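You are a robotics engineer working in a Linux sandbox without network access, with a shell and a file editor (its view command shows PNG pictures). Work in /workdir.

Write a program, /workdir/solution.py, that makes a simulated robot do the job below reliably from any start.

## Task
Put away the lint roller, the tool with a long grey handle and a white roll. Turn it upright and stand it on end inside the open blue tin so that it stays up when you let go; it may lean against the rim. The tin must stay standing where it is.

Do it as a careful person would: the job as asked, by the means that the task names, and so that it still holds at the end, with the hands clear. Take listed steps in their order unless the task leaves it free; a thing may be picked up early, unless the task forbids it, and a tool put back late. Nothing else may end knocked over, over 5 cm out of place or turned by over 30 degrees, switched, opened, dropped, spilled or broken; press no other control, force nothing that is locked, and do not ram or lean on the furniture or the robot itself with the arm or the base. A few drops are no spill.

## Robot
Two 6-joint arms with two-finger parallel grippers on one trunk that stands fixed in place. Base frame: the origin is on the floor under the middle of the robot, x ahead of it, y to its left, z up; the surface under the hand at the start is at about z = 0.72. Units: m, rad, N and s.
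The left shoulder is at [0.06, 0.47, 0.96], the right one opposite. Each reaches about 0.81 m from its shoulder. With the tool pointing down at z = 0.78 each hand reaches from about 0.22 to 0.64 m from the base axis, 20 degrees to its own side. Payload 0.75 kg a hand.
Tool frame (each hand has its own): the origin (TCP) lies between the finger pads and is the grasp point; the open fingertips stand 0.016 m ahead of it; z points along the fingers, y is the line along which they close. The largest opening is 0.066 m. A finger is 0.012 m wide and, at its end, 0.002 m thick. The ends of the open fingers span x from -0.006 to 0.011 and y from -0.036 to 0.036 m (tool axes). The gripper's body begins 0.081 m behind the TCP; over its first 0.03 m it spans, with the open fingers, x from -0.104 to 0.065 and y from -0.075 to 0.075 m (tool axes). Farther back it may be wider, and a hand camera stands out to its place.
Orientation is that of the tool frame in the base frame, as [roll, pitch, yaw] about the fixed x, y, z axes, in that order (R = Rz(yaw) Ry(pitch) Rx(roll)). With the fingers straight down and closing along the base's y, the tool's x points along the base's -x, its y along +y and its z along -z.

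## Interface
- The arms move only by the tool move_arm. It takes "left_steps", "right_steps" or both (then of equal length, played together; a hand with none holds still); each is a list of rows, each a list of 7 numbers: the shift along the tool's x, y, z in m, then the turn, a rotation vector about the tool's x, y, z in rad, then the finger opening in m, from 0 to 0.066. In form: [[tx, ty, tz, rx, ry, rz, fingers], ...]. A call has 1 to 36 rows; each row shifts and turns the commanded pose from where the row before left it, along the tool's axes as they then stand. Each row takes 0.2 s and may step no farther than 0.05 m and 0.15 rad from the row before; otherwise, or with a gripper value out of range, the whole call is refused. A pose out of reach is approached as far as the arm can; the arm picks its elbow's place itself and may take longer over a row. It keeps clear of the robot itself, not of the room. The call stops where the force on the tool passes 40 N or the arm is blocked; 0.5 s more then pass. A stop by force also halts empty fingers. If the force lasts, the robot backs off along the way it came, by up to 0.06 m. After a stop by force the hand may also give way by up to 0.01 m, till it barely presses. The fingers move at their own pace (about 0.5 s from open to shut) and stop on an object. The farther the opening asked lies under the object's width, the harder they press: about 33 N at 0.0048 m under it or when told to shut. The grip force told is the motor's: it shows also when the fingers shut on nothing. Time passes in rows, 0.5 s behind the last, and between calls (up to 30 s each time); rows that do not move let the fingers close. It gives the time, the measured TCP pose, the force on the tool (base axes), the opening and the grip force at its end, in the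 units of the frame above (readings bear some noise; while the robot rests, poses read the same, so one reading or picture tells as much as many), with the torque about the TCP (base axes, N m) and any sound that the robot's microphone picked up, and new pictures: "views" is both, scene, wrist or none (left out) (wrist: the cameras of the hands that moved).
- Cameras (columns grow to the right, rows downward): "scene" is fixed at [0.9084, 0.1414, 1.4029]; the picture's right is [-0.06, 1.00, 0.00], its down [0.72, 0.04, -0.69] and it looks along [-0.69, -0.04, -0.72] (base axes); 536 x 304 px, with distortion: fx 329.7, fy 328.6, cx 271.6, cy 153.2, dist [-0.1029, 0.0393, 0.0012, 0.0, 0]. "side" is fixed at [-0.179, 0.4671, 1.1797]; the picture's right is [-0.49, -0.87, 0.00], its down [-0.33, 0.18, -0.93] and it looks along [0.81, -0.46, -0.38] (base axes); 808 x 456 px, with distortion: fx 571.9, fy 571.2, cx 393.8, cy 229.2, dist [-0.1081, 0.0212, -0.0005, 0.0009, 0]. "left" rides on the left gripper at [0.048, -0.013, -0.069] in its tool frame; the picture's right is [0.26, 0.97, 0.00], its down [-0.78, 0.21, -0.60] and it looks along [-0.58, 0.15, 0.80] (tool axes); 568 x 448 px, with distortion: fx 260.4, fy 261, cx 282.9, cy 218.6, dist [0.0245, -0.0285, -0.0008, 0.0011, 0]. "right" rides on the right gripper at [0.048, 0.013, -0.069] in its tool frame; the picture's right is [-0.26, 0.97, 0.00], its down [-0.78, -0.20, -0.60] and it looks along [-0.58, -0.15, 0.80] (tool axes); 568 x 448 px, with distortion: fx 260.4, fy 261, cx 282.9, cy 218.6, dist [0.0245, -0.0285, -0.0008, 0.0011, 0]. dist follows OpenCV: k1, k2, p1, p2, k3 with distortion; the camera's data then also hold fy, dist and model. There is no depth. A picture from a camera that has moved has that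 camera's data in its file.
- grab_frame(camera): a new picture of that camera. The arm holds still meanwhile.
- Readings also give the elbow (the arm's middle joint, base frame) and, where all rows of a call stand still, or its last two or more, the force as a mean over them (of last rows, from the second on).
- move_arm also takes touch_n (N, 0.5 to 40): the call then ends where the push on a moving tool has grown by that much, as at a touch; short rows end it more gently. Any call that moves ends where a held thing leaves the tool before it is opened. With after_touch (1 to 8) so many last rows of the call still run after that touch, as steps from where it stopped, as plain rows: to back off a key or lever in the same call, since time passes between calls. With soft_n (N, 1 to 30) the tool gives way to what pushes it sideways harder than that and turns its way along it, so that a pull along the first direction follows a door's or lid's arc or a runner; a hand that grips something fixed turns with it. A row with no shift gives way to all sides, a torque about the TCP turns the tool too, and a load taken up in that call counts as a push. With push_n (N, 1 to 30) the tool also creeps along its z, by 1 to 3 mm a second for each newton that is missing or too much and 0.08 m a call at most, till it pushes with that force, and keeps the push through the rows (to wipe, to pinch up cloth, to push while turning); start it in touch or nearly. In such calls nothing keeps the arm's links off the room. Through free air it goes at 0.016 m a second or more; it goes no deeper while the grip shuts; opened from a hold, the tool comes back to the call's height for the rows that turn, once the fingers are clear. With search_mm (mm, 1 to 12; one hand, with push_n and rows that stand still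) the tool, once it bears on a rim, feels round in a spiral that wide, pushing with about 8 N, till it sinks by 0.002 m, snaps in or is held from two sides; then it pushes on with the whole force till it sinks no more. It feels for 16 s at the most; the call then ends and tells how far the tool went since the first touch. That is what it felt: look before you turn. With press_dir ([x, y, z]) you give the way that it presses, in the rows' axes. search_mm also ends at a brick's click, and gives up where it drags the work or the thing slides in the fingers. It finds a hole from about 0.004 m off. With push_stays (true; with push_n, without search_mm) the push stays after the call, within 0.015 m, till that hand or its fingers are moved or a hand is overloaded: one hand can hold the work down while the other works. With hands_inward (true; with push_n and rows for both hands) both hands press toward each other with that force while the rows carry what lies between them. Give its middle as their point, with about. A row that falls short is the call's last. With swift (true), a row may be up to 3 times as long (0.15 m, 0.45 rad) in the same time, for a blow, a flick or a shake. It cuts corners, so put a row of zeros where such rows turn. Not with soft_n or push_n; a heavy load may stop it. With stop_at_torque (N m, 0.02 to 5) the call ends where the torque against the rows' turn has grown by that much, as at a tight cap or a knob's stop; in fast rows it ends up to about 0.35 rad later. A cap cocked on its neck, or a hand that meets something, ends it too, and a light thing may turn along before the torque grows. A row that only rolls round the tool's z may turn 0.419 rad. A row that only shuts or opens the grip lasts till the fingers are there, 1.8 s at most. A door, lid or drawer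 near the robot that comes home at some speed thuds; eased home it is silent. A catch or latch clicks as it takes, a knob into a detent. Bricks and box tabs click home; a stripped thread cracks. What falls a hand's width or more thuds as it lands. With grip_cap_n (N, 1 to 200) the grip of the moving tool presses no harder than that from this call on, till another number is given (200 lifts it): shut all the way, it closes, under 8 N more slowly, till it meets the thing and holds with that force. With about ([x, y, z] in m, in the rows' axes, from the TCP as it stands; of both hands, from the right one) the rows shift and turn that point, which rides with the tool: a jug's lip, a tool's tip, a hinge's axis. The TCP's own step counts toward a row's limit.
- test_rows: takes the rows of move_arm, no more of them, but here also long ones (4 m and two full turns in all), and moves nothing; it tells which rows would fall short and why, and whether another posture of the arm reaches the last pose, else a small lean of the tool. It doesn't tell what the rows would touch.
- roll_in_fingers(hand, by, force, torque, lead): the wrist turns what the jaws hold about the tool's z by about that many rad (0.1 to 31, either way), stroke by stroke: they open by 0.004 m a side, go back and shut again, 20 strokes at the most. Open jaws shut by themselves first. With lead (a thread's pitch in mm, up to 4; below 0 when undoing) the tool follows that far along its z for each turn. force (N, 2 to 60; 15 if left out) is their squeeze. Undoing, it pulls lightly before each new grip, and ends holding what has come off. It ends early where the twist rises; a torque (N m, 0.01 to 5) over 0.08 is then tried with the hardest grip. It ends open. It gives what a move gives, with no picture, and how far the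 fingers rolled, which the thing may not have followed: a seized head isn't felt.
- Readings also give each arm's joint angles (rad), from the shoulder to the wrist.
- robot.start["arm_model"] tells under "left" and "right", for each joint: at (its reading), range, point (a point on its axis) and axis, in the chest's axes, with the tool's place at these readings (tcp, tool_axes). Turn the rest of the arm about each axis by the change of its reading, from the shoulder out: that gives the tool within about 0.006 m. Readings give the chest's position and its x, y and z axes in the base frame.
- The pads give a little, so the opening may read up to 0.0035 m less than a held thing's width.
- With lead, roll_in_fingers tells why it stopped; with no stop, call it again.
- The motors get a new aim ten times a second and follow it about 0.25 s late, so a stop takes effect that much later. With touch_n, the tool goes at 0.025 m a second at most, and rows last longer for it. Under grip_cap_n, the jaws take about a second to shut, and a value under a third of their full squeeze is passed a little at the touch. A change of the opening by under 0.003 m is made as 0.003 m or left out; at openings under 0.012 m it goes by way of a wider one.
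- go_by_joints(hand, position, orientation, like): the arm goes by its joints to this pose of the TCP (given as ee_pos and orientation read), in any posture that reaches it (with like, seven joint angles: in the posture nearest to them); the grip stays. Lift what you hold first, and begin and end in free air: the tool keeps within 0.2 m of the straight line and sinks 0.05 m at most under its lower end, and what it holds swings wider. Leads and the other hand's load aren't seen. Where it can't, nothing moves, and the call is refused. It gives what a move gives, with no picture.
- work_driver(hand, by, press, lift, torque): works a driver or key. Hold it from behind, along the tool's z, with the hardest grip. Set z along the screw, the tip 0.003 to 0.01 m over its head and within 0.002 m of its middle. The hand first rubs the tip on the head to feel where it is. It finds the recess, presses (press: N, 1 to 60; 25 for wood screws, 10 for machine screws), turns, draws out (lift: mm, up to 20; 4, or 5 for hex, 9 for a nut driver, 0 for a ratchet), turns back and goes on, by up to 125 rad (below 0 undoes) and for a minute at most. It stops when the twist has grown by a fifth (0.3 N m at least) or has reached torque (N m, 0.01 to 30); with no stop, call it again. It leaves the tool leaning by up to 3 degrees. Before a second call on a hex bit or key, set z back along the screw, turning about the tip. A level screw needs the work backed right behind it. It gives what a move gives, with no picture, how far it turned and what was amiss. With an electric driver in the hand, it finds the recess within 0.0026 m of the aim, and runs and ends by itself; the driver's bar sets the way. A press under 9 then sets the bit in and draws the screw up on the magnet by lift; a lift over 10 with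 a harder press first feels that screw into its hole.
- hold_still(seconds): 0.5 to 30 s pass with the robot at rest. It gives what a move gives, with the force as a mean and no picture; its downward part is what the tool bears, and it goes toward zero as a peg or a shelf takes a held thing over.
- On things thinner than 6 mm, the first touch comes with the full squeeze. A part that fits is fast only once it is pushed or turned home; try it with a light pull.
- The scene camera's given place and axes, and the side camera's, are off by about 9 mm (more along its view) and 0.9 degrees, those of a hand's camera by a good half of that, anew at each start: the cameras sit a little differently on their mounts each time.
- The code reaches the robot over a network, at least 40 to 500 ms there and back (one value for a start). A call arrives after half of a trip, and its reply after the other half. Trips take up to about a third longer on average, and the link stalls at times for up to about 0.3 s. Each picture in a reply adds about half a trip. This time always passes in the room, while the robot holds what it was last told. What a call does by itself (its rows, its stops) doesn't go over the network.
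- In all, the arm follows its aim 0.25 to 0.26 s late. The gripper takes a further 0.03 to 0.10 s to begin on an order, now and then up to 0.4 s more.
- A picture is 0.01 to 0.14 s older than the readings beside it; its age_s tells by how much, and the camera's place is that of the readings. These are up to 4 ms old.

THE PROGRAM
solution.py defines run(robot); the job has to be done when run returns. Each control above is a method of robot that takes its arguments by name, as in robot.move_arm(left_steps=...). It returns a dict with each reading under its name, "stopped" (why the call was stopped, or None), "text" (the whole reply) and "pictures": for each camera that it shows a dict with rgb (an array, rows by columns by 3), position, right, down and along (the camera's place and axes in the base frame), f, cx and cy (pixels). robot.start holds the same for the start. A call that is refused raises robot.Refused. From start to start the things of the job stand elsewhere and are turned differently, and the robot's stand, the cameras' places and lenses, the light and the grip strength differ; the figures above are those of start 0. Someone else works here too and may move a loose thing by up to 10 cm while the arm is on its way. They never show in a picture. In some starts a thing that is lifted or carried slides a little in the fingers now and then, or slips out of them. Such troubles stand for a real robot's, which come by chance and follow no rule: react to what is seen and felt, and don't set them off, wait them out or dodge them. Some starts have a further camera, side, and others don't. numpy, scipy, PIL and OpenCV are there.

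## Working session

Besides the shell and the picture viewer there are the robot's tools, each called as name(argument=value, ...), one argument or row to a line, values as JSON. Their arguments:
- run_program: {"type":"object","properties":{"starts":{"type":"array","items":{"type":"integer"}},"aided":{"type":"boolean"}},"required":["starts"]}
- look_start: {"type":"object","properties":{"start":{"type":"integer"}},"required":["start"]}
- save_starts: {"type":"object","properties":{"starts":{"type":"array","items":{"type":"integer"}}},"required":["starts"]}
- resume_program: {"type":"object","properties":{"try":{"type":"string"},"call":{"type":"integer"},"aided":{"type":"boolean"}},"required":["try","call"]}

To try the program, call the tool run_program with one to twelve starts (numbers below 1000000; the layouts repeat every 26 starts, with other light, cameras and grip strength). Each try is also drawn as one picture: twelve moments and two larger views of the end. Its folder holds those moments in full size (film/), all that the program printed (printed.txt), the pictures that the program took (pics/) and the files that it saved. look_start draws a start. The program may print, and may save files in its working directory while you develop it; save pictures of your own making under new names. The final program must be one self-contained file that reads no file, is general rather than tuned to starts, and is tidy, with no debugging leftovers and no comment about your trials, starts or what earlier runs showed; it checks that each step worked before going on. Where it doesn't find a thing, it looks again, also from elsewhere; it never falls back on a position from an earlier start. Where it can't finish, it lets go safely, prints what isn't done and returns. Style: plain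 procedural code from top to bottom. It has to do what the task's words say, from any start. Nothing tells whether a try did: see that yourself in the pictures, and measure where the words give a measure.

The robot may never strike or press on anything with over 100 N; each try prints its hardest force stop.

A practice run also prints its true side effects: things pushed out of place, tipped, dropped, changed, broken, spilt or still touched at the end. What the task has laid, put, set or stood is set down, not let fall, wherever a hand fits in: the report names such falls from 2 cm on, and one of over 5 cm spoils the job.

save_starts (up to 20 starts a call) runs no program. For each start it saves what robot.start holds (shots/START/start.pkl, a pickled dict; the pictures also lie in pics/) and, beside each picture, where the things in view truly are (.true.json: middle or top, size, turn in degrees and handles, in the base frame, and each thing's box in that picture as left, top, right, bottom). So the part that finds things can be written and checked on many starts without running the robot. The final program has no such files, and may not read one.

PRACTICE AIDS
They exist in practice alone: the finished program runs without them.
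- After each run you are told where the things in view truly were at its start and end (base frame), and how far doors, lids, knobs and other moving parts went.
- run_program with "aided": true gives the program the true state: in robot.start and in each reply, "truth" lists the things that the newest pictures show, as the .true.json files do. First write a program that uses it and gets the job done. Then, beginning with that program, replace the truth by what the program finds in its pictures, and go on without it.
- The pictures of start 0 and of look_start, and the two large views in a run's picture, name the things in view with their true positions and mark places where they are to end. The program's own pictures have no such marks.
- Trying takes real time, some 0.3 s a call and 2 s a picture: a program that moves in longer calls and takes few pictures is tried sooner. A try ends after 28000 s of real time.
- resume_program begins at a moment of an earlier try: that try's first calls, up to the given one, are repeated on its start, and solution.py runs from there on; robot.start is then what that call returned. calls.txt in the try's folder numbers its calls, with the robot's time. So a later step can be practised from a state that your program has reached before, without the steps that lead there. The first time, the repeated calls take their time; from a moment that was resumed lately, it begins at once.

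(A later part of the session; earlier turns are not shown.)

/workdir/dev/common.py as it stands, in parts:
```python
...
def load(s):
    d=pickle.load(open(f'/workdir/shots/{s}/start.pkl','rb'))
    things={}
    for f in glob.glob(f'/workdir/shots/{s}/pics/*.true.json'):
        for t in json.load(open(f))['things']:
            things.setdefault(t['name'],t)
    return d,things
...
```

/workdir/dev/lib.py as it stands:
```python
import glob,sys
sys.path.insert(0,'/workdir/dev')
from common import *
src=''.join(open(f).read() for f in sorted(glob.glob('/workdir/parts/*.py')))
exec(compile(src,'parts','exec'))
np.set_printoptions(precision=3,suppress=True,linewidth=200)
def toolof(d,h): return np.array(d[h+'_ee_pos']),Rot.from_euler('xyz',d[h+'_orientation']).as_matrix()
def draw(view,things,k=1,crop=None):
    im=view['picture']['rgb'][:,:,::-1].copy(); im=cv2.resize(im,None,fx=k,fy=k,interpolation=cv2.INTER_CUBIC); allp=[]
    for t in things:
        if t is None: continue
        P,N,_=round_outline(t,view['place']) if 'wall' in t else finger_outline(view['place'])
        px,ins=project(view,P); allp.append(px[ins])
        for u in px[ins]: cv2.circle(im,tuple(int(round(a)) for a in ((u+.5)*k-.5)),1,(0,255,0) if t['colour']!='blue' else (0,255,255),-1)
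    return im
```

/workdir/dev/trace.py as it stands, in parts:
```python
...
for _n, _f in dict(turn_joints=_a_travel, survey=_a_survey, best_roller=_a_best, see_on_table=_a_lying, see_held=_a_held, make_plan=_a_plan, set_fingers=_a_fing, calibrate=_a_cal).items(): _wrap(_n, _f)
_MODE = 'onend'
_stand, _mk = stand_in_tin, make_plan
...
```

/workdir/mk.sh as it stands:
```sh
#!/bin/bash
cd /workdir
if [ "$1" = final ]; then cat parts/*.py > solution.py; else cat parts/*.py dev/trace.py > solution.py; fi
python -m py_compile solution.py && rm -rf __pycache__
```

View /workdir/runs/033_start21/film.png

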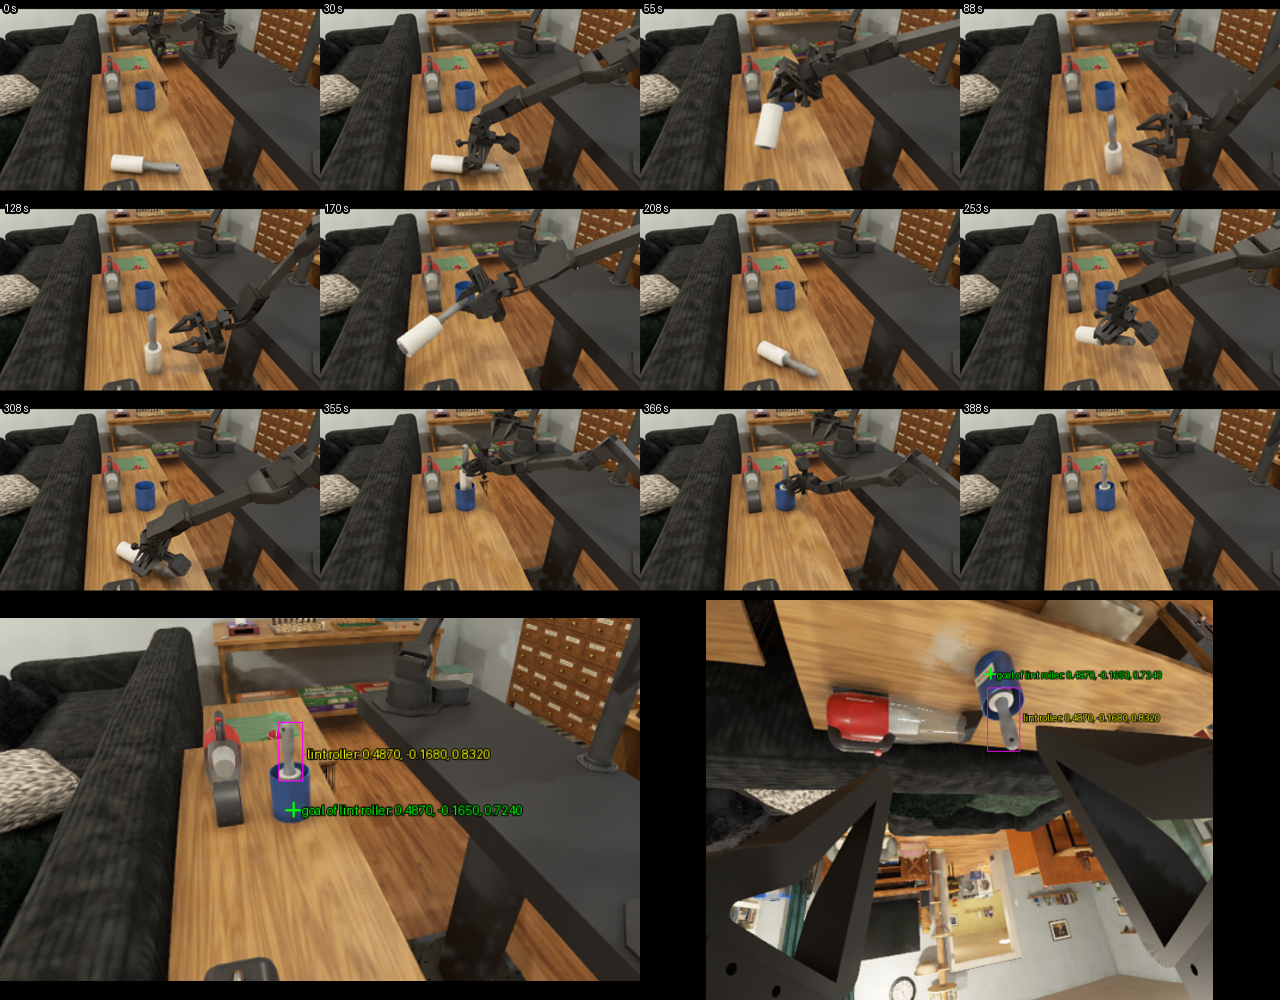

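```bash
cd /workdir && sed -i "s/^_MODE = 'onend'/_MODE = 'shape'/" dev/trace.py && ./mk.sh && cat dev/t_shape.py | head -30; ls shots | tr '\n' ' '
```

```text
from lib import *
for st in (0.03,0.07,WAIST,.16,.195):
    s='%.3f '%st
    for sl in (-50,-38,-20,0,20,38,50):
        for fl in (1,-1):
            e,a=planned_grip(st,np.radians(sl),fl,0,.025)
            B=HAND_BALLS[[2,*range(7,len(HAND_BALLS))]]
            t=(B[:,:3]-e)@a; r=np.linalg.norm(B[:,:3]-e-t[:,None]*a,axis=1)
            d=np.minimum(np.hypot(np.maximum(r-.0255,0),np.maximum(np.abs(t-.054)-.05,0)),np.hypot(np.maximum(r-.013,0),np.maximum(np.abs(t-.16)-.06,0)))-B[:,3]
            s+=' %d/%+d:%3d'%(sl,fl,1000*d.min())
    print(s)
0 1 10 11 12 123456 13 14 15 16 17 18 19 2 20 20202 21 22 23 24 25 26 27 271828 28 29 3 30 31 32 33 34 345671 35 36 37 38 39 4 456001 47 5 500001 6 610233 7 731 77777 8 888123 9 934512 9917 
```

```bash
cd /workdir && cat dev/t_mc.py
```

```text
from lib import *
import time,pickle,os
R=pickle.load(open('rooms.pkl','rb'))
part=int(sys.argv[1]); N=int(sys.argv[2])
for s,(room,rol) in enumerate(R):
    if s%2!=part: continue
    rng=np.random.default_rng(s); n=0
    while n<N:
        d=rng.uniform(.05,.1)*heading(rng.uniform(0,2*np.pi)); ax=turn(UP*rng.uniform(-.12,.12))@level(rol['axes'][:,2])
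        c=rol['place']+.1085*rol['axes'][:,2]+d; c[2]=.7455; end=c-.1085*ax
        if clearance(room,roller_balls(end+.03*UP,ax))<.005 or not .35<c[0]<.68: continue
        n+=1
        r=dict(room,near_side=min(room['foot'][0],end[0]+.08*ax[0]))
        t=time.time(); p=make_plan(r,roller_model(end,ax,FREE_DOUBT),[])
        print(s,n,'c',c[:2],'yaw %.0f'%np.degrees(np.arctan2(-ax[1],-ax[0])),'cost %.1f'%p['cost'],*(['D' if p['direct'] else 'L',p['hand'][0],'st %.3f sl %.0f fl %d side %.0f'%(p['shape'][0],np.degrees(p['shape'][1]),p['shape'][2],np.degrees(p['sideways'])),'clr %.3f'%clearance(r,arm_balls(p['hand'],grasp_posture(p,p['roller'],np.zeros(6),0)))] if 'hand' in p else ['X']),'%.1fs'%(time.time()-t),flush=True)
```

run_program(
  starts=[0,2,3,8,19,21],
  aided=true,
)

```text
start 0: the program ran to its end; ended at 262 s after 150 calls; force stops 0; side effects: none; picture: runs/034_start0/film.png
truly, at the start (base frame, m): lint roller middle [0.454, 0.186, 0.746], turned -178.0 degrees; tin pegs top [0.563, 0.044, 0.724], turned 173.0 degrees; radio tuning knob middle [0.466, 0.442, 0.776], turned to 0.0 degrees (shut 0.0, open 270.0); radio volume knob middle [0.461, 0.489, 0.776], turned to 0.0 degrees (shut 0.0, open 270.0); radio middle [0.507, 0.546, 0.816], turned -84.0 degrees; pegs tin middle [0.563, 0.044, 0.775], turned 173.0 degrees; hand vacuum power button middle [0.674, -0.371, 0.872], slid to -0.0 (shut 0.0, open 0.002); hand vacuum middle [0.666, -0.292, 0.796], turned -84.0 degrees
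truly, at the end (base frame, m): lint roller middle [0.564, 0.043, 0.832], turned 165.0 degrees
truly, parts that move: radio tuning knob turns from 0 (shut) to 270 (open) degrees: 0 at the start, 0 to 0 on the way, 0 at the end; radio volume knob turns from 0 (shut) to 270 (open) degrees: 0 at the start, 0 to 0 on the way, 0 at the end; hand vacuum power button slides from 0 (shut) to 2 (open) mm: -0 at the start, -0 to -0 on the way, -0 at the end
The roller is not where it was; looking for it again.
The lint roller stands in the tin.

start 2: the program ran to its end; ended at 177 s after 130 calls; force stops 0; side effects: none; picture: runs/034_start2/film.png
truly, at the start (base frame, m): lint roller middle [0.462, 0.329, 0.746], turned -90.0 degrees; tin pegs top [0.426, -0.065, 0.724], turned 4.0 degrees; pegs tin middle [0.426, -0.065, 0.775], turned 4.0 degrees; radio tuning knob middle [0.537, 0.439, 0.776], turned to 0.0 degrees (shut 0.0, open 270.0); radio volume knob middle [0.536, 0.485, 0.776], turned to 0.0 degrees (shut 0.0, open 270.0); radio middle [0.587, 0.538, 0.816], turned -89.0 degrees; hand vacuum middle [0.645, -0.31, 0.796], turned -89.0 degrees
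truly, at the end (base frame, m): lint roller middle [0.434, -0.065, 0.832], turned 117.0 degrees; tin pegs top [0.426, -0.065, 0.724], turned 4.0 degrees
truly, parts that move: radio tuning knob turns from 0 (shut) to 270 (open) degrees: 0 at the start, 0 to 0 on the way, 0 at the end; radio volume knob turns from 0 (shut) to 270 (open) degrees: 0 at the start, 0 to 0 on the way, 0 at the end; hand vacuum power button slides from 0 (shut) to 2 (open) mm: -0 at the start, -0 to -0 on the way, -0 at the end
The lint roller stands in the tin.

start 3: the program ran to its end; ended at 162 s after 107 calls; force stops 0; side effects: none; picture: runs/034_start3/film.png
truly, at the start (base frame, m): lint roller middle [0.561, 0.057, 0.746], turned 4.0 degrees; tin pegs top [0.392, -0.046, 0.724], turned 83.0 degrees; pegs tin middle [0.392, -0.046, 0.775], turned 83.0 degrees; radio tuning knob middle [0.436, 0.341, 0.776], turned to 0.0 degrees (shut 0.0, open 270.0); radio volume knob middle [0.435, 0.388, 0.776], turned to 0.0 degrees (shut 0.0, open 270.0); radio middle [0.485, 0.441, 0.816], turned -88.0 degrees; hand vacuum middle [0.623, -0.404, 0.796], turned -88.0 degrees; hand vacuum power button middle [0.626, -0.485, 0.872], slid to -0.0 (shut 0.0, open 0.002)
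truly, at the end (base frame, m): lint roller middle [0.392, -0.047, 0.832], turned 69.0 degrees; tin pegs top [0.392, -0.046, 0.724], turned 83.0 degrees; radio volume knob middle [0.435, 0.388, 0.776], turned to 0.0 degrees (shut 0.0, open 270.0); radio tuning knob middle [0.436, 0.341, 0.776], turned to 0.0 degrees (shut 0.0, open 270.0); radio middle [0.485, 0.441, 0.816], turned -88.0 degrees
truly, parts that move: radio tuning knob turns from 0 (shut) to 270 (open) degrees: 0 at the start, 0 to 0 on the way, 0 at the end; radio volume knob turns from 0 (shut) to 270 (open) degrees: 0 at the start, 0 to 0 on the way, 0 at the end; hand vacuum power button slides from 0 (shut) to 2 (open) mm: -0 at the start, -0 to -0 on the way, -0 at the end
The lint roller stands in the tin.

start 8: the program ran to its end; ended at 110 s after 71 calls; force stops 0; side effects: none; picture: runs/034_start8/film.png
truly, at the start (base frame, m): lint roller middle [0.599, 0.217, 0.746], turned -109.0 degrees; tin pegs top [0.403, -0.015, 0.724], turned -19.0 degrees; radio tuning knob middle [0.538, 0.405, 0.776], turned to 0.0 degrees (shut 0.0, open 270.0); radio volume knob middle [0.538, 0.452, 0.776], turned to 0.0 degrees (shut 0.0, open 270.0); pegs tin middle [0.403, -0.015, 0.775], turned -19.0 degrees; radio middle [0.589, 0.504, 0.816], turned -90.0 degrees
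truly, at the end (base frame, m): lint roller middle [0.403, -0.017, 0.832], turned 130.0 degrees; tin pegs top [0.403, -0.015, 0.724], turned -19.0 degrees
truly, parts that move: radio tuning knob turns from 0 (shut) to 270 (open) degrees: 0 at the start, 0 to 0 on the way, 0 at the end; radio volume knob turns from 0 (shut) to 270 (open) degrees: 0 at the start, 0 to 0 on the way, 0 at the end; hand vacuum power button slides from 0 (shut) to 2 (open) mm: -0 at the start, -0 to -0 on the way, -0 at the end
The lint roller stands in the tin.

start 19: the program ran to its end; ended at 221 s after 164 calls; force stops 0; side effects: none; picture: runs/034_start19/film.png
truly, at the start (base frame, m): lint roller middle [0.433, 0.098, 0.746], turned -7.0 degrees; tin pegs top [0.531, -0.021, 0.724], turned -81.0 degrees; pegs tin middle [0.531, -0.021, 0.775], turned -81.0 degrees; radio tuning knob middle [0.541, 0.399, 0.776], turned to 0.0 degrees (shut 0.0, open 270.0); hand vacuum power button middle [0.615, -0.393, 0.872], slid to -0.0 (shut 0.0, open 0.002); hand vacuum middle [0.613, -0.312, 0.796], turned -88.0 degrees; radio middle [0.589, 0.499, 0.816], turned -88.0 degrees
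truly, at the end (base frame, m): lint roller middle [0.524, -0.01, 0.832], turned -10.0 degrees; tin pegs top [0.523, -0.01, 0.724], turned -74.0 degrees
truly, parts that move: radio tuning knob turns from 0 (shut) to 270 (open) degrees: 0 at the start, 0 to 0 on the way, 0 at the end; hand vacuum power button slides from 0 (shut) to 2 (open) mm: -0 at the start, -0 to -0 on the way, -0 at the end; radio volume knob turns from 0 (shut) to 270 (open) degrees: 0 at the start, 0 to 0 on the way, 0 at the end
The lint roller stands in the tin.

start 21: the program ran to its end; ended at 130 s after 77 calls; force stops 0; side effects: none; picture: runs/034_start21/film.png
truly, at the start (base frame, m): lint roller middle [0.561, 0.201, 0.746], turned -22.0 degrees; tin pegs top [0.487, -0.165, 0.724], turned -27.0 degrees; pegs tin middle [0.487, -0.165, 0.775], turned -27.0 degrees; hand vacuum power button middle [0.623, -0.417, 0.872], slid to -0.0 (shut 0.0, open 0.002); hand vacuum middle [0.625, -0.337, 0.796], turned -92.0 degrees; radio tuning knob middle [0.595, 0.357, 0.776], turned to 0.0 degrees (shut 0.0, open 270.0)
truly, at the end (base frame, m): lint roller middle [0.489, -0.166, 0.832], turned 125.0 degrees; tin pegs top [0.487, -0.165, 0.724], turned -27.0 degrees
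truly, parts that move: hand vacuum power button slides from 0 (shut) to 2 (open) mm: -0 at the start, -0 to -0 on the way, -0 at the end; radio tuning knob turns from 0 (shut) to 270 (open) degrees: 0 at the start, 0 to 0 on the way, 0 at the end; radio volume knob turns from 0 (shut) to 270 (open) degrees: 0 at the start, 0 to 0 on the way, 0 at the end
The lint roller stands in the tin.
```

```bash
cd /workdir && python dev/brief.py runs/034_start19 | cut -c1-190; for s in 0 2 3 8 21; do python dev/brief.py runs/034_start$s | grep -E "==|plan|shut|STOP" | cut -c1-170; done; grep -o "^#[0-9]* [0-9.]* [a-z]*\|tin \[0\.[0-9]*, [-0-9.]*, 0\.77[0-9]*\]" runs/034_start19/trace.txt | paste -sd' ' | sed 's/#/\n#/g' | grep tin | awk '{print}' | uniq -f3
```

```text
== runs/034_start19
   #7 survey (array([109, 111, 124,   0]), 'err', array([ 5., -2.,  0.])) TRUE c [0.433, 0.098, 0.746] yaw -7.0 tilt 0 
   plan 0.0s cost 16.3 left shape [ 0.195 50.004 1. ] side 20 twist -3.12 direct False failed 0
   #14 lying [103  67   0] [ 1.1  1.   1.4 -0.  -0.6  0.6]
   #20 lying [80 64  0] [-0.6  0.5  1.1 -0.1 -1.3  0.9]
   #25 lying [59 60  0] [ 0.1  0.6  0.1 -0.2 -1.5  0.3]
   #30 lying [61 63  0] [-0.2  0.6  0.4 -0.1 -1.1  0.4]
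   #33 shut 0.0293 33.0
   !! STOP stopped in row 6 (left hand): the held thing left the tool; the commanded pose is now the measured one
   #34 travel l dp [  5.  -2. -28.] st 0.341
   !! SHORT ["left hand out of reach, approached as far as the arm can: row 7 (row 7: the arm would meet the robot's body; short by 0.008 m and 0.0 rad)"]
   !! SHORT ["left hand out of reach, approached as far as the arm can: row 3 (row 3: the arm would meet the robot's body; short by 0.004 m and 0.0 rad)"]
   !! SHORT ["left hand out of reach, approached as far as the arm can: row 3 (row 3: the arm would meet the robot's body; short by 0.004 m and 0.0 rad)"]
   #38 travel l dp [ 47. -26. -35.] st 0.327
   !! SHORT ["left hand out of reach, approached as far as the arm can: row 3 (row 3: the arm would meet the robot's body; short by 0.003 m and 0.0 rad)"]
   !! SHORT ["left hand out of reach, approached as far as the arm can: row 4 (row 4: the arm would meet the robot's body; short by 0.005 m and 0.0 rad)"]
   !! SHORT ["left hand out of reach, approached as far as the arm can: row 3 (row 3: the arm would meet the robot's body; short by 0.003 m and 0.0 rad)"]
   #41 travel l dp [ 64. -30. -55.] st 0.327
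   #49 survey (array([108, 110, 121,   0]), 'err', array([ 3., -2.,  0.])) TRUE c [0.437, 0.084, 0.746] yaw -12.0 tilt 0 
   plan 0.5s cost 5.0 right shape [ 0.132 26.002 1. ] side -20 twist -1.46 direct True failed 1
   #55 lying [ 75 112   0] [-0.5  2.  -1.5  0.3 -0.3  2. ]
   #61 lying [ 66 103   0] [ 0.   1.7 -1.5  0.1 -0.4  1.6]
   #66 lying [58 99  0] [-5.9  6.2 -1.   0.5  0.7  1.4]
   #72 lying [63 91  0] [-1.2  2.7 -1.3  0.1  0.2  1.2]
   #75 shut 0.0203 33.3
   !! STOP stopped in row 14 (right hand): the held thing left the tool; the commanded pose is now the measured one
   #86 survey (array([ 71, 120,  85,  82]), 'err', array([ 3., -2.,  0.])) TRUE c [0.4, 0.308, 0.746] yaw 8.0 tilt 162 
   plan 0.4s cost 2.1 left shape [ 0.132 16.001 1. ] side -10 twist 1.96 direct True failed 0
   #92 lying [77 59 72] [-0.4 -3.9 -3.3 -1.2  0.1 -0.9]
   #98 lying [75 50 59] [ 0.6 -4.4 -2.2 -0.6  1.  -0.6]
   #103 lying [78 49 62] [-0.1 -4.5 -1.9 -0.6  1.  -0.8]
   #108 lying [67 32 58] [ 1.  -4.5 -1.8  0.1  0.6  0.4]
   #113 lying [66 29 59] [ 0.5 -5.  -1.4  0.   0.5  0.3]
   #118 lying [68 34 61] [ 0.6 -5.4 -1.3 -0.1  0.4 -0.1]
   #121 shut 0.0203 33.0
   #126 held slant 32 st 0.132 gap 0.0213 e-f [-26 349  38] seen [77 70 42] relerr [ 2. -2.  1.] tilt 154
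   #131 held slant 31 st 0.130 gap 0.0213 e-f [-29 351  94] seen [55 72 45] relerr [ 2. -3.  0.] tilt 154
   #134 travel l dp [ -0.   0. -24.] st 0.537
   #139 held slant 35 st 0.131 gap 0.0205 e-f [-10 -13 140] seen [ 83  72 101] relerr [-1. -0. -3.] tilt 90
   #140 travel l dp [  0.   1. -23.] st 0.538
   #144 held slant 35 st 0.130 gap 0.0205 e-f [ -2   4 112] seen [ 89  81 107] relerr [-1. -0. -3.] tilt 91
   #145 travel l dp [ -1.   3. -24.] st 0.525
   #149 held slant 35 st 0.131 gap 0.0205 e-f [-5  7 37] seen [65 33 72] relerr [-1.  0. -5.] tilt 92
   #154 held slant 35 st 0.130 gap 0.0205 e-f [ 2  0 -1] seen [45 23 55] relerr [-1.  1. -4.] tilt 90
   #156 travel l dp [ -5.   1. -20.] st 0.450
   #164 survey (array([44, 43, 74, 57]), 'err', array([ 4.,  0., -3.])) TRUE c [0.524, -0.01, 0.832] yaw -10.0 tilt 90 
   max F (32.0, 0.578)
== runs/034_start0
   plan 0.4s cost 2.2 left shape [ 0.132 16.001 1. ] side -10 twist -0.38 direct True failed 0
   plan 4.4s cost 10.3 left shape [ 0.07 -20.001 1. ] side 0 twist -1.06 direct False failed 0
   #50 shut 0.0489 32.4
   plan 0.4s cost 0.9 left shape [ 0.132 26.002 1. ] side 0 twist 1.35 direct True failed 0
   #101 shut 0.0229 33.1
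== runs/034_start2
   plan 0.0s cost 5.3 left shape [ 0.07 -38.003 -1. ] side 0 twist 0.74 direct False failed 0
   #26 shut 0.0499 33.0
   plan 0.4s cost 0.9 left shape [ 0.132 26.002 1. ] side 0 twist 1.15 direct True failed 0
   #87 shut 0.0213 32.9
== runs/034_start3
   plan 0.0s cost 54.7 left shape [ 0.195 50.004 1. ] side 40 twist 2.72 direct False failed 0
   #27 shut 0.0245 28.2
   !! STOP stopped in row 9 (left hand): the held thing left the tool; the commanded pose is now the measured one
   plan 0.4s cost 4.6 left shape [ 0.132 26.002 1. ] side 20 twist 2.12 direct True failed 0
   #58 shut 0.0194 28.0
== runs/034_start8
   plan 0.4s cost 6.2 left shape [0.132 0. 1. ] side -10 twist -1.66 direct True failed 0
   #28 shut 0.0211 32.5
== runs/034_start21
   plan 0.4s cost 3.9 left shape [ 0.132 16.001 1. ] side 0 twist 2.98 direct True failed 0
   #27 shut 0.0204 29.2
#7 0.0 survey tin [0.531, -0.021, 0.775] 
#164 0.0 survey tin [0.523, -0.01, 0.775]
```

View /workdir/runs/034_start19/film.png

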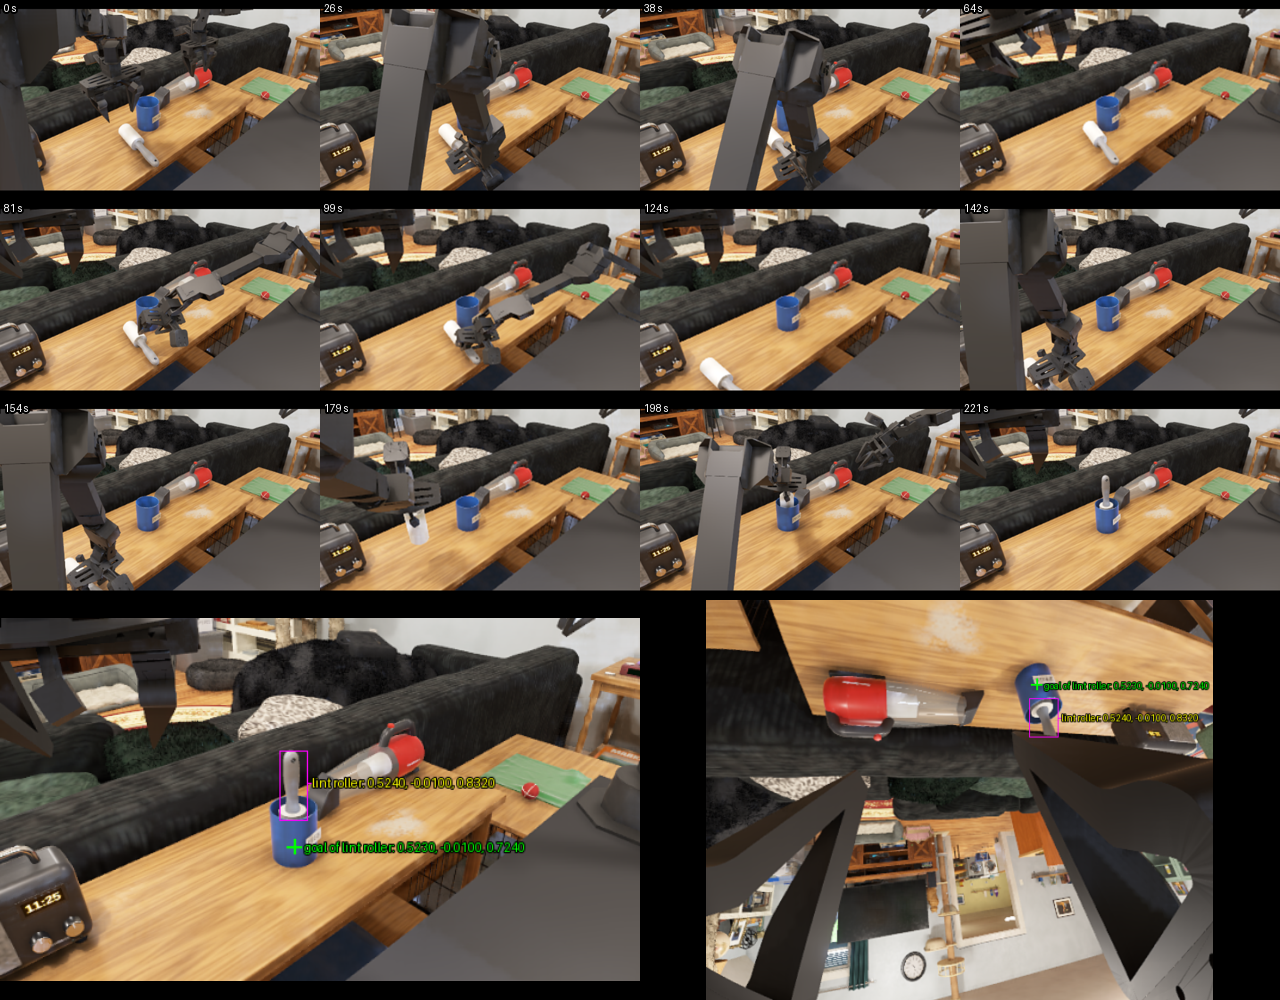

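```bash
cd /workdir && python - <<'E'
import pickle
L=pickle.load(open('runs/034_start19/log.pkl','rb'))
last=None
for i,(n,kw,d) in enumerate(L):
    for t in d.get('truth') or []:
        if t['name']=='pegs tin':
            k=(tuple(t['centre']),t.get('yaw'))
            if k!=last: print(i,n,k); last=k
E
sed -n '/^#126/,$p' runs/034_start19/trace.txt | cut -c1-330
```

```text
0 start ((0.531, -0.021, 0.775), -81.0)
156 move_arm ((0.523, -0.01, 0.775), -74.0)
#126 0.0 held 0.7s grip (array([0.114, 0.012, 0.067]), array([-0.851, -0.029, -0.524])) end-foot [-26. 349.  38.] c [0.404 0.308 0.788] ax [-0.943 -0.177  0.282] seen [77. 70. 42.] tin (array([ 0.533, -0.023,  0.72 ]), array([76., 77., 84.])) all [array([78., 62., 31.]), array([77., 70., 42.]), array([77., 70., 42.])] TRUE c [0.
#127 165.9 travel l to [0.38  0.312 0.853] dp [-3.  2. -3.] way [-0.001 -0.154 -0.037 -0.098  0.171  0.131] lead [ -3. -58. -15.   3.  11.   2.] F 12 st 0.349 gap 0.0213 j5 -0.433
#131 0.0 held 0.8s grip (array([0.112, 0.014, 0.066]), array([-0.853, -0.029, -0.52 ])) end-foot [-29. 351.  94.] c [0.399 0.307 0.845] ax [-0.94  -0.182  0.289] seen [55. 72. 45.] tin (array([ 0.53 , -0.024,  0.72 ]), array([76., 77., 84.])) all [array([55., 72., 45.]), array([55., 57., 36.]), array([55., 54., 39.])] TRUE c [0.
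#133 179.5 travel l to [0.423 0.24  0.987] dp [-1.  1. -0.] way [ 0.07  -0.345  0.23  -0.433 -0.914 -2.109] lead [  2. -54.   5.  -9. -11.  11.] F 15 st 0.289 gap 0.0205 j5 -0.005
#134 185.0 travel l to [ 0.526 -0.031  1.015] dp [ -0.   0. -24.] way [-0.257  0.751 -1.186 -0.005  0.433  0.015] lead [ -5. -26. -17.  18.  -1. -13.] F 26 st 0.537 gap 0.0205 j5 0.023
#135 188.6 travel r to [ 0.351 -0.195  1.   ] dp [-3. -1. -0.] way [ 0.315  0.527  0.315 -0.047 -1.104  0.037] lead [ -6.  25.  -3.  32.  -3. -32.] F 9 st 0.313 gap 0.0657 j5 -0.037
#139 0.0 held 0.8s grip (array([0.107, 0.004, 0.075]), array([-0.821, -0.015, -0.571])) end-foot [-10. -13. 140.] c [ 0.528 -0.031  0.969] ax [0.002 0.031 1.   ] seen [ 83.  72. 101.] tin (array([ 0.538, -0.022,  0.72 ]), array([71., 73., 84.])) all [array([ 83.,  72., 101.]), array([ 83.,  71., 102.]), array([ 83.,  71., 102.])
#140 192.2 travel l to [ 0.536 -0.023  0.985] dp [  0.   1. -23.] way [ 0.017  0.011 -0.016  0.023  0.023 -0.002] lead [  3. -25. -19.   0.   4.  -2.] F 27 st 0.538 gap 0.0205 j5 -0.005
#144 0.0 held 0.7s grip (array([0.106, 0.002, 0.075]), array([-0.818, -0.013, -0.575])) end-foot [ -2.   4. 112.] c [ 0.536 -0.021  0.941] ax [ 0.02  -0.023  1.   ] seen [ 89.  81. 107.] tin (array([ 0.536, -0.023,  0.72 ]), array([63., 67., 75.])) all [array([ 89.,  81., 107.]), array([ 89.,  81., 107.]), array([ 89.,  81., 107
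#145 196.7 travel l to [ 0.536 -0.023  0.913] dp [ -1.   3. -24.] way [ 0.     0.056  0.089 -0.007 -0.174  0.005] lead [ -0. -27.   7.   5. -15.  -3.] F 6 st 0.525 gap 0.0205 j5 0.009
#149 0.0 held 0.8s grip (array([ 0.107, -0.002,  0.076]), array([-0.818, -0.01 , -0.576])) end-foot [-5.  7. 37.] c [ 0.532 -0.022  0.865] ax [ 0.032 -0.026  0.999] seen [65. 33. 72.] tin (array([ 0.534, -0.026,  0.72 ]), array([64., 67., 72.])) all [array([65., 33., 72.]), array([65., 33., 72.]), array([65., 33., 72.])] TRUE c 
#150 200.9 travel l to [ 0.536 -0.023  0.854] dp [ 2.  1. -4.] way [-0.004  0.064  0.026  0.009 -0.131 -0.004] lead [ -5.  -5.   9. -12.  -5.  14.] F 13 st 0.522 gap 0.0205 j5 -0.017
#154 0.0 held 0.7s grip (array([ 0.106, -0.002,  0.076]), array([-0.816, -0.013, -0.577])) end-foot [ 2.  0. -1.] c [ 0.535 -0.026  0.828] ax [-0.004  0.002  1.   ] seen [45. 23. 55.] tin (array([ 0.534, -0.027,  0.72 ]), array([63., 56., 78.])) all [array([45., 23., 55.]), array([38., 24., 37.]), array([38., 24., 37.])] TRUE c 
#155 204.7 fingers left 0.066 0.0657 0.1
#155 204.7 fingers left 0.066 0.0657 0.1
#156 208.4 travel l to [0.485 0.033 0.889] dp [ -5.   1. -20.] way [ 0.001 -0.311  0.393  0.014 -0.084 -0.013] lead [  1. -68.   5. -65. -11.  66.] F 21 st 0.450 gap 0.0657 j5 -0.07
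#157 212.5 travel l to [0.453 0.157 1.034] dp [-1.  2.  3.] way [ 0.122 -0.518  0.098 -0.028  0.585  0.031] lead [ -3. -57.   2.  11.   4. -10.] F 18 st 0.429 gap 0.0657 j5 -0.026
#158 216.2 travel l to [0.253 0.365 1.16 ] dp [-5.  0.  4.] way [ 0.177 -0.766  0.142 -0.026  0.878  0.031] lead [ 28. -33.   1. -20.   7.  25.] F 13 st 0.396 gap 0.0657 j5 -0.016
#159 220.0 travel r to [ 0.253 -0.365  1.16 ] dp [-8. -5.  7.] way [-0.268 -0.469 -0.344  0.035  1.111 -0.035] lead [ 11.  13. -21. -11.  11.  14.] F 9 st 0.395 gap 0.0657 j5 0.016
#164 0.0 survey 1.0s tin (array([ 0.526, -0.01 ,  0.72 ]), array([73., 73., 74., 80.])) c [ 0.528 -0.01   0.829] ax [ 0.007 -0.006  1.   ] seen [44. 43. 74. 57.] TRUE c [0.524, -0.01, 0.832] yaw -10.0 tilt 90 tin [0.523, -0.01, 0.775] mounts ['left', 'right']
```

```bash
cd /workdir && cat > dev/t_lead.py <<'E'
import glob,re,numpy as np,sys
np.set_printoptions(linewidth=220,suppress=True)
def nums(s): return np.array([float(x) for x in re.findall(r'-?\d+\.?\d*(?:e-?\d+)?',s)])
J=int(sys.argv[1])
for f in sorted(glob.glob('runs/0[23]*/trace.txt')):
    if int(f[5:8])<int(sys.argv[2]): continue
    D={'l':[], 'r':[]}
    for l in open(f):
        m=re.search(r'travel (.) to (\[.*?\]) dp (\[.*?\]) way (\[.*?\]) lead (\[.*?\]) F (\S+) st (\S+) gap (\S+)',l)
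        if m:
            p=nums(m[2]); D[m[1]].append((nums(m[4])[J],nums(m[5])[J],np.hypot(p[0]-.06,p[1]-(.47 if m[1]=='l' else -.47)),float(m[8]),nums(m[3])[2]))
    h=max(D,key=lambda k:len(D[k])); A=np.array(D[h])
    if not len(A): continue
    print(f[5:-10].ljust(15),h,'dn',' '.join('%d@%d'%(a[1],100*a[2]) for a in A if a[0]>.02),'| up',' '.join('%d@%d'%(a[1],100*a[2]) for a in A if a[0]<-.04))
E
python dev/t_lead.py 1 26 | cut -c1-330
```

```text
026_start84     l dn -2@53 -2@54 -2@53 7@53 0@67 0@57 -8@60 11@49 13@49 12@49 4@67 5@66 2@66 -3@67 6@67 | up 1@21 -45@53 -39@58 -46@63 -43@58 6@54 -23@52 13@21 -29@49 -31@54 -27@58 -17@52 6@21
029_start1031   l dn 8@42 7@56 -2@55 12@55 4@61 5@61 7@61 1@61 | up -6@21 -55@55 -50@62 -38@61 -24@52 -25@53 -8@21
029_start13     l dn 7@52 5@53 10@53 5@69 0@70 -2@70 0@70 0@70 | up 3@21 -38@53 -31@57 -33@63 -23@50 1@21
029_start14     l dn 17@45 16@45 11@45 2@65 2@65 4@65 7@65 7@65 | up 4@21 -34@46 -31@50 -31@58 -25@47 -4@21
029_start16     l dn 6@57 13@46 8@55 6@56 9@56 5@61 5@60 5@60 7@60 4@60 | up -3@21 -33@55 -1@21 -41@56 -30@52 -26@52 -25@52 -3@21
029_start17     l dn 14@32 -12@56 1@55 -2@55 17@52 20@47 9@62 13@61 6@61 15@49 21@46 17@46 17@45 19@47 18@46 17@46 10@61 8@61 11@61 11@61 13@61 | up 1@21 0@55 -34@56 -24@51 8@21 -39@61 -32@52 -32@47 -23@46 8@21 -27@46 -14@46 -19@54 -16@47 -1@21
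029_start18     l dn 10@42 10@42 9@42 3@61 6@61 4@61 9@61 6@61 | up -1@21 -37@42 -26@51 -27@53 -23@47 -6@21
029_start21     l dn 14@54 13@49 11@49 7@49 0@75 4@75 1@75 -2@76 0@76 | up 1@21 -26@52 6@21 -35@49 -32@63 -42@76 -37@67 -25@59 13@21
029_start22     l dn 5@59 | up 1@21 -34@56 3@21
029_start36     r dn 14@52 0@64 8@65 10@66 22@54 22@49 21@49 16@49 18@49 | up 3@21 -52@66 -51@66 0@66 -10@52 -17@49 -15@46 -11@42 11@21
029_start7      l dn 5@57 1@58 5@58 2@60 4@67 3@68 2@68 1@68 4@68 | up 3@21 -49@58 -38@62 -24@51 -29@59 -26@55 3@21
029_start8      l dn 25@29 12@58 10@58 12@59 6@58 5@58 6@58 5@58 2@58 | up 4@21 -47@59 -29@57 -28@49 -25@50 3@21
029_start84     l dn -4@53 0@53 2@53 4@67 6@66 1@67 3@67 | up 1@21 -52@53 -23@47 -27@58 -22@50 8@21
031_start22     l dn 8@66 6@68 5@69 8@70 12@53 4@53 6@53 -2@53 -4@66 0@66 0@66 3@66 | up -50@70 -39@54 -32@53 -4@21 -50@53 -27@51 -30@58 -23@50 -1@21
032_start0      l dn 14@50 10@49 12@50 9@50 10@50 13@50 9@50 16@44 20@44 16@44 13@44 14@47 21@44 14@44 9@44 10@44 | up -3@21 -37@50 -29@52 -22@50 -15@42 8@21 -10@36 1@21 -6@35 4@21 -14@36 4@21 -20@40 3@21 -13@35 4@21 -14@36 10@21 -18@36 8@21 -14@36 10@21
032_start19     l dn 11@51 9@51 11@50 10@51 13@51 12@51 8@51 13@45 16@45 15@45 19@45 | up -4@21 -36@51 -32@51 -25@51 -20@44 -1@21 -9@37 -4@21 -18@36 3@21 -18@37 1@21 -24@40 -11@21
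032_start2      l dn 11@38 12@40 10@41 10@42 9@41 16@42 14@42 15@42 13@42 14@35 17@39 0@35 12@41 15@35 14@39 5@35 19@35 12@28 12@25 12@35 11@35 17@36 21@39 14@35 | up -3@21 -33@42 -19@42 -10@34 -3@21 -14@31 -4@21 -10@35 -1@21 -10@32 -1@21 -18@28 -1@21 15@21 22@21 -15@31 20@21 18@21
032_start21     l dn 11@54 8@60 6@60 1@60 6@60 10@60 8@60 9@60 10@54 15@55 14@54 12@54 12@54 17@52 13@54 19@55 12@54 17@56 16@55 | up 1@21 -28@52 6@21 -47@60 -33@62 -33@60 -19@52 -4@21 -14@46 -15@45 1@21 -15@46 -16@48 6@21 -20@47 -16@48 6@21 -17@46 -14@50 13@21 -16@45 -9@47 8@21 -16@45 -8@48 13@21 -19@46 -6@50 15@21
032_start3      l dn 6@62 4@62 8@63 5@62 5@63 6@62 9@62 15@56 11@56 12@56 14@56 6@53 10@56 8@56 11@56 | up 3@21 -51@63 -37@61 -27@54 1@21 -23@48 3@21 -24@48 -20@48 -4@21 -25@48 3@21 -25@47 1@21 -24@48 -20@49 3@21 -27@48 1@21 -25@48 -3@21
032_start8      l dn 25@29 9@58 21@28 10@55 10@54 10@54 15@54 14@53 13@53 15@53 22@48 21@48 19@48 18@50 18@47 20@50 20@47 20@48 20@48 18@50 18@48 | up 4@21 -39@57 1@21 -43@54 -30@58 -30@55 -18@44 6@21 -13@40 6@21 -7@38 4@21 -16@43 4@21 -18@42 11@21 -12@39 10@21 -16@43 11@21 -16@39 18@21
033_start0      l dn 10@50 12@49 13@50 13@50 9@50 10@50 12@50 16@43 16@47 10@49 10@52 9@52 11@52 11@52 11@51 14@52 5@65 2@65 9@65 5@65 | up -1@21 -36@50 -22@47 -12@42 8@21 -25@50 -29@50 -32@51 4@21 -34@52 -39@52 -27@54 -30@59 -8@36 8@21
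033_start19     l dn 12@51 5@51 8@51 14@51 16@51 16@51 10@51 8@51 6@51 6@68 5@68 4@68 5@68 6@68 | up -1@21 -35@51 0@52 -19@51 -16@44 6@21 -40@51 -33@56 -29@59 -24@54 1@21
033_start2      l dn 10@38 12@40 8@41 10@42 9@42 14@42 18@42 20@42 18@42 20@36 18@39 16@42 -1@51 -3@50 3@51 -1@50 3@50 2@65 1@65 2@65 2@65 4@64 | up -3@21 -32@42 -20@42 -7@34 -11@21 -20@42 -25@42 -42@50 -7@21 -43@50 -31@50 -35@57 -27@48 -11@21
033_start21     l dn 11@54 8@54 9@54 8@55 8@54 5@55 9@55 9@55 15@48 12@48 15@48 9@52 9@54 6@50 9@49 9@49 8@55 11@55 6@55 4@55 7@56 9@56 10@46 11@55 12@55 14@55 -2@75 3@75 -1@75 -1@76 -5@75 | up 6@21 -34@54 -28@57 -21@46 -20@47 11@21 -25@54 -27@54 -25@54 -25@46 -1@21 -36@55 -33@55 -29@52 -3@21 -37@54 -22@54 -36@67 -32@57 -4@21
033_start3      l dn 6@62 5@62 8@63 10@63 9@63 8@63 8@63 8@63 11@55 13@57 12@61 9@64 2@50 3@50 6@50 6@50 7@50 6@50 2@60 4@60 6@60 7@60 5@60 | up 3@21 -34@58 4@21 -46@63 -41@58 -37@63 -27@55 -3@21 -42@64 -39@64 -38@50 -3@21 -41@50 -45@51 -34@55 -29@53 -22@45 -8@21
033_start8      l dn 24@29 10@58 10@58 10@59 14@59 12@58 12@58 15@58 11@58 16@52 15@55 11@58 6@48 9@47 9@47 7@47 10@47 14@47 9@60 8@59 9@59 10@59 11@59 | up 4@21 -47@59 -22@51 -24@49 4@21 -34@58 -35@58 -36@47 -4@21 -35@47 -20@47 -23@51 -23@46 1@21
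034_start0      l dn 11@50 10@54 11@54 9@54 -1@54 -2@54 5@53 9@53 7@53 7@52 5@52 1@63 -2@64 7@64 0@65 -3@65 | up -1@21 -35@51 -3@21 -40@54 -38@54 -40@52 -17@29 -9@21 -42@52 -46@52 -31@52 -35@59 -13@34 4@21
034_start19     l dn 15@44 11@45 10@46 12@46 -20@36 -22@36 -21@35 -26@68 -27@68 -5@68 | up -4@21 0@46 -36@40 -36@39 -18@21 -56@35 -58@35 -54@42 -68@60 -57@50 -33@21
034_start2      l dn 12@44 11@43 6@43 9@48 9@48 10@48 1@47 -2@47 -1@47 -19@65 -18@64 -14@64 | up -3@21 -44@44 -32@43 -45@49 -30@29 -15@21 -49@47 -49@46 -50@57 -47@49 -19@21
034_start21     l dn 14@54 9@54 8@54 0@73 2@75 0@76 -4@76 -6@76 | up 1@21 -33@54 -29@59 -49@76 -34@68 -24@56 4@21
034_start3      l dn 8@54 9@57 10@57 9@58 10@63 11@64 8@64 9@61 7@61 8@61 8@61 8@61 | up 4@21 0@58 -23@51 13@21 -47@65 -33@61 -27@53 -17@46 6@21
034_start8      l dn 20@29 4@58 9@58 9@59 7@59 5@59 4@59 4@59 | up 3@21 -52@59 -38@64 -36@60 -30@50 -28@50 3@21
```

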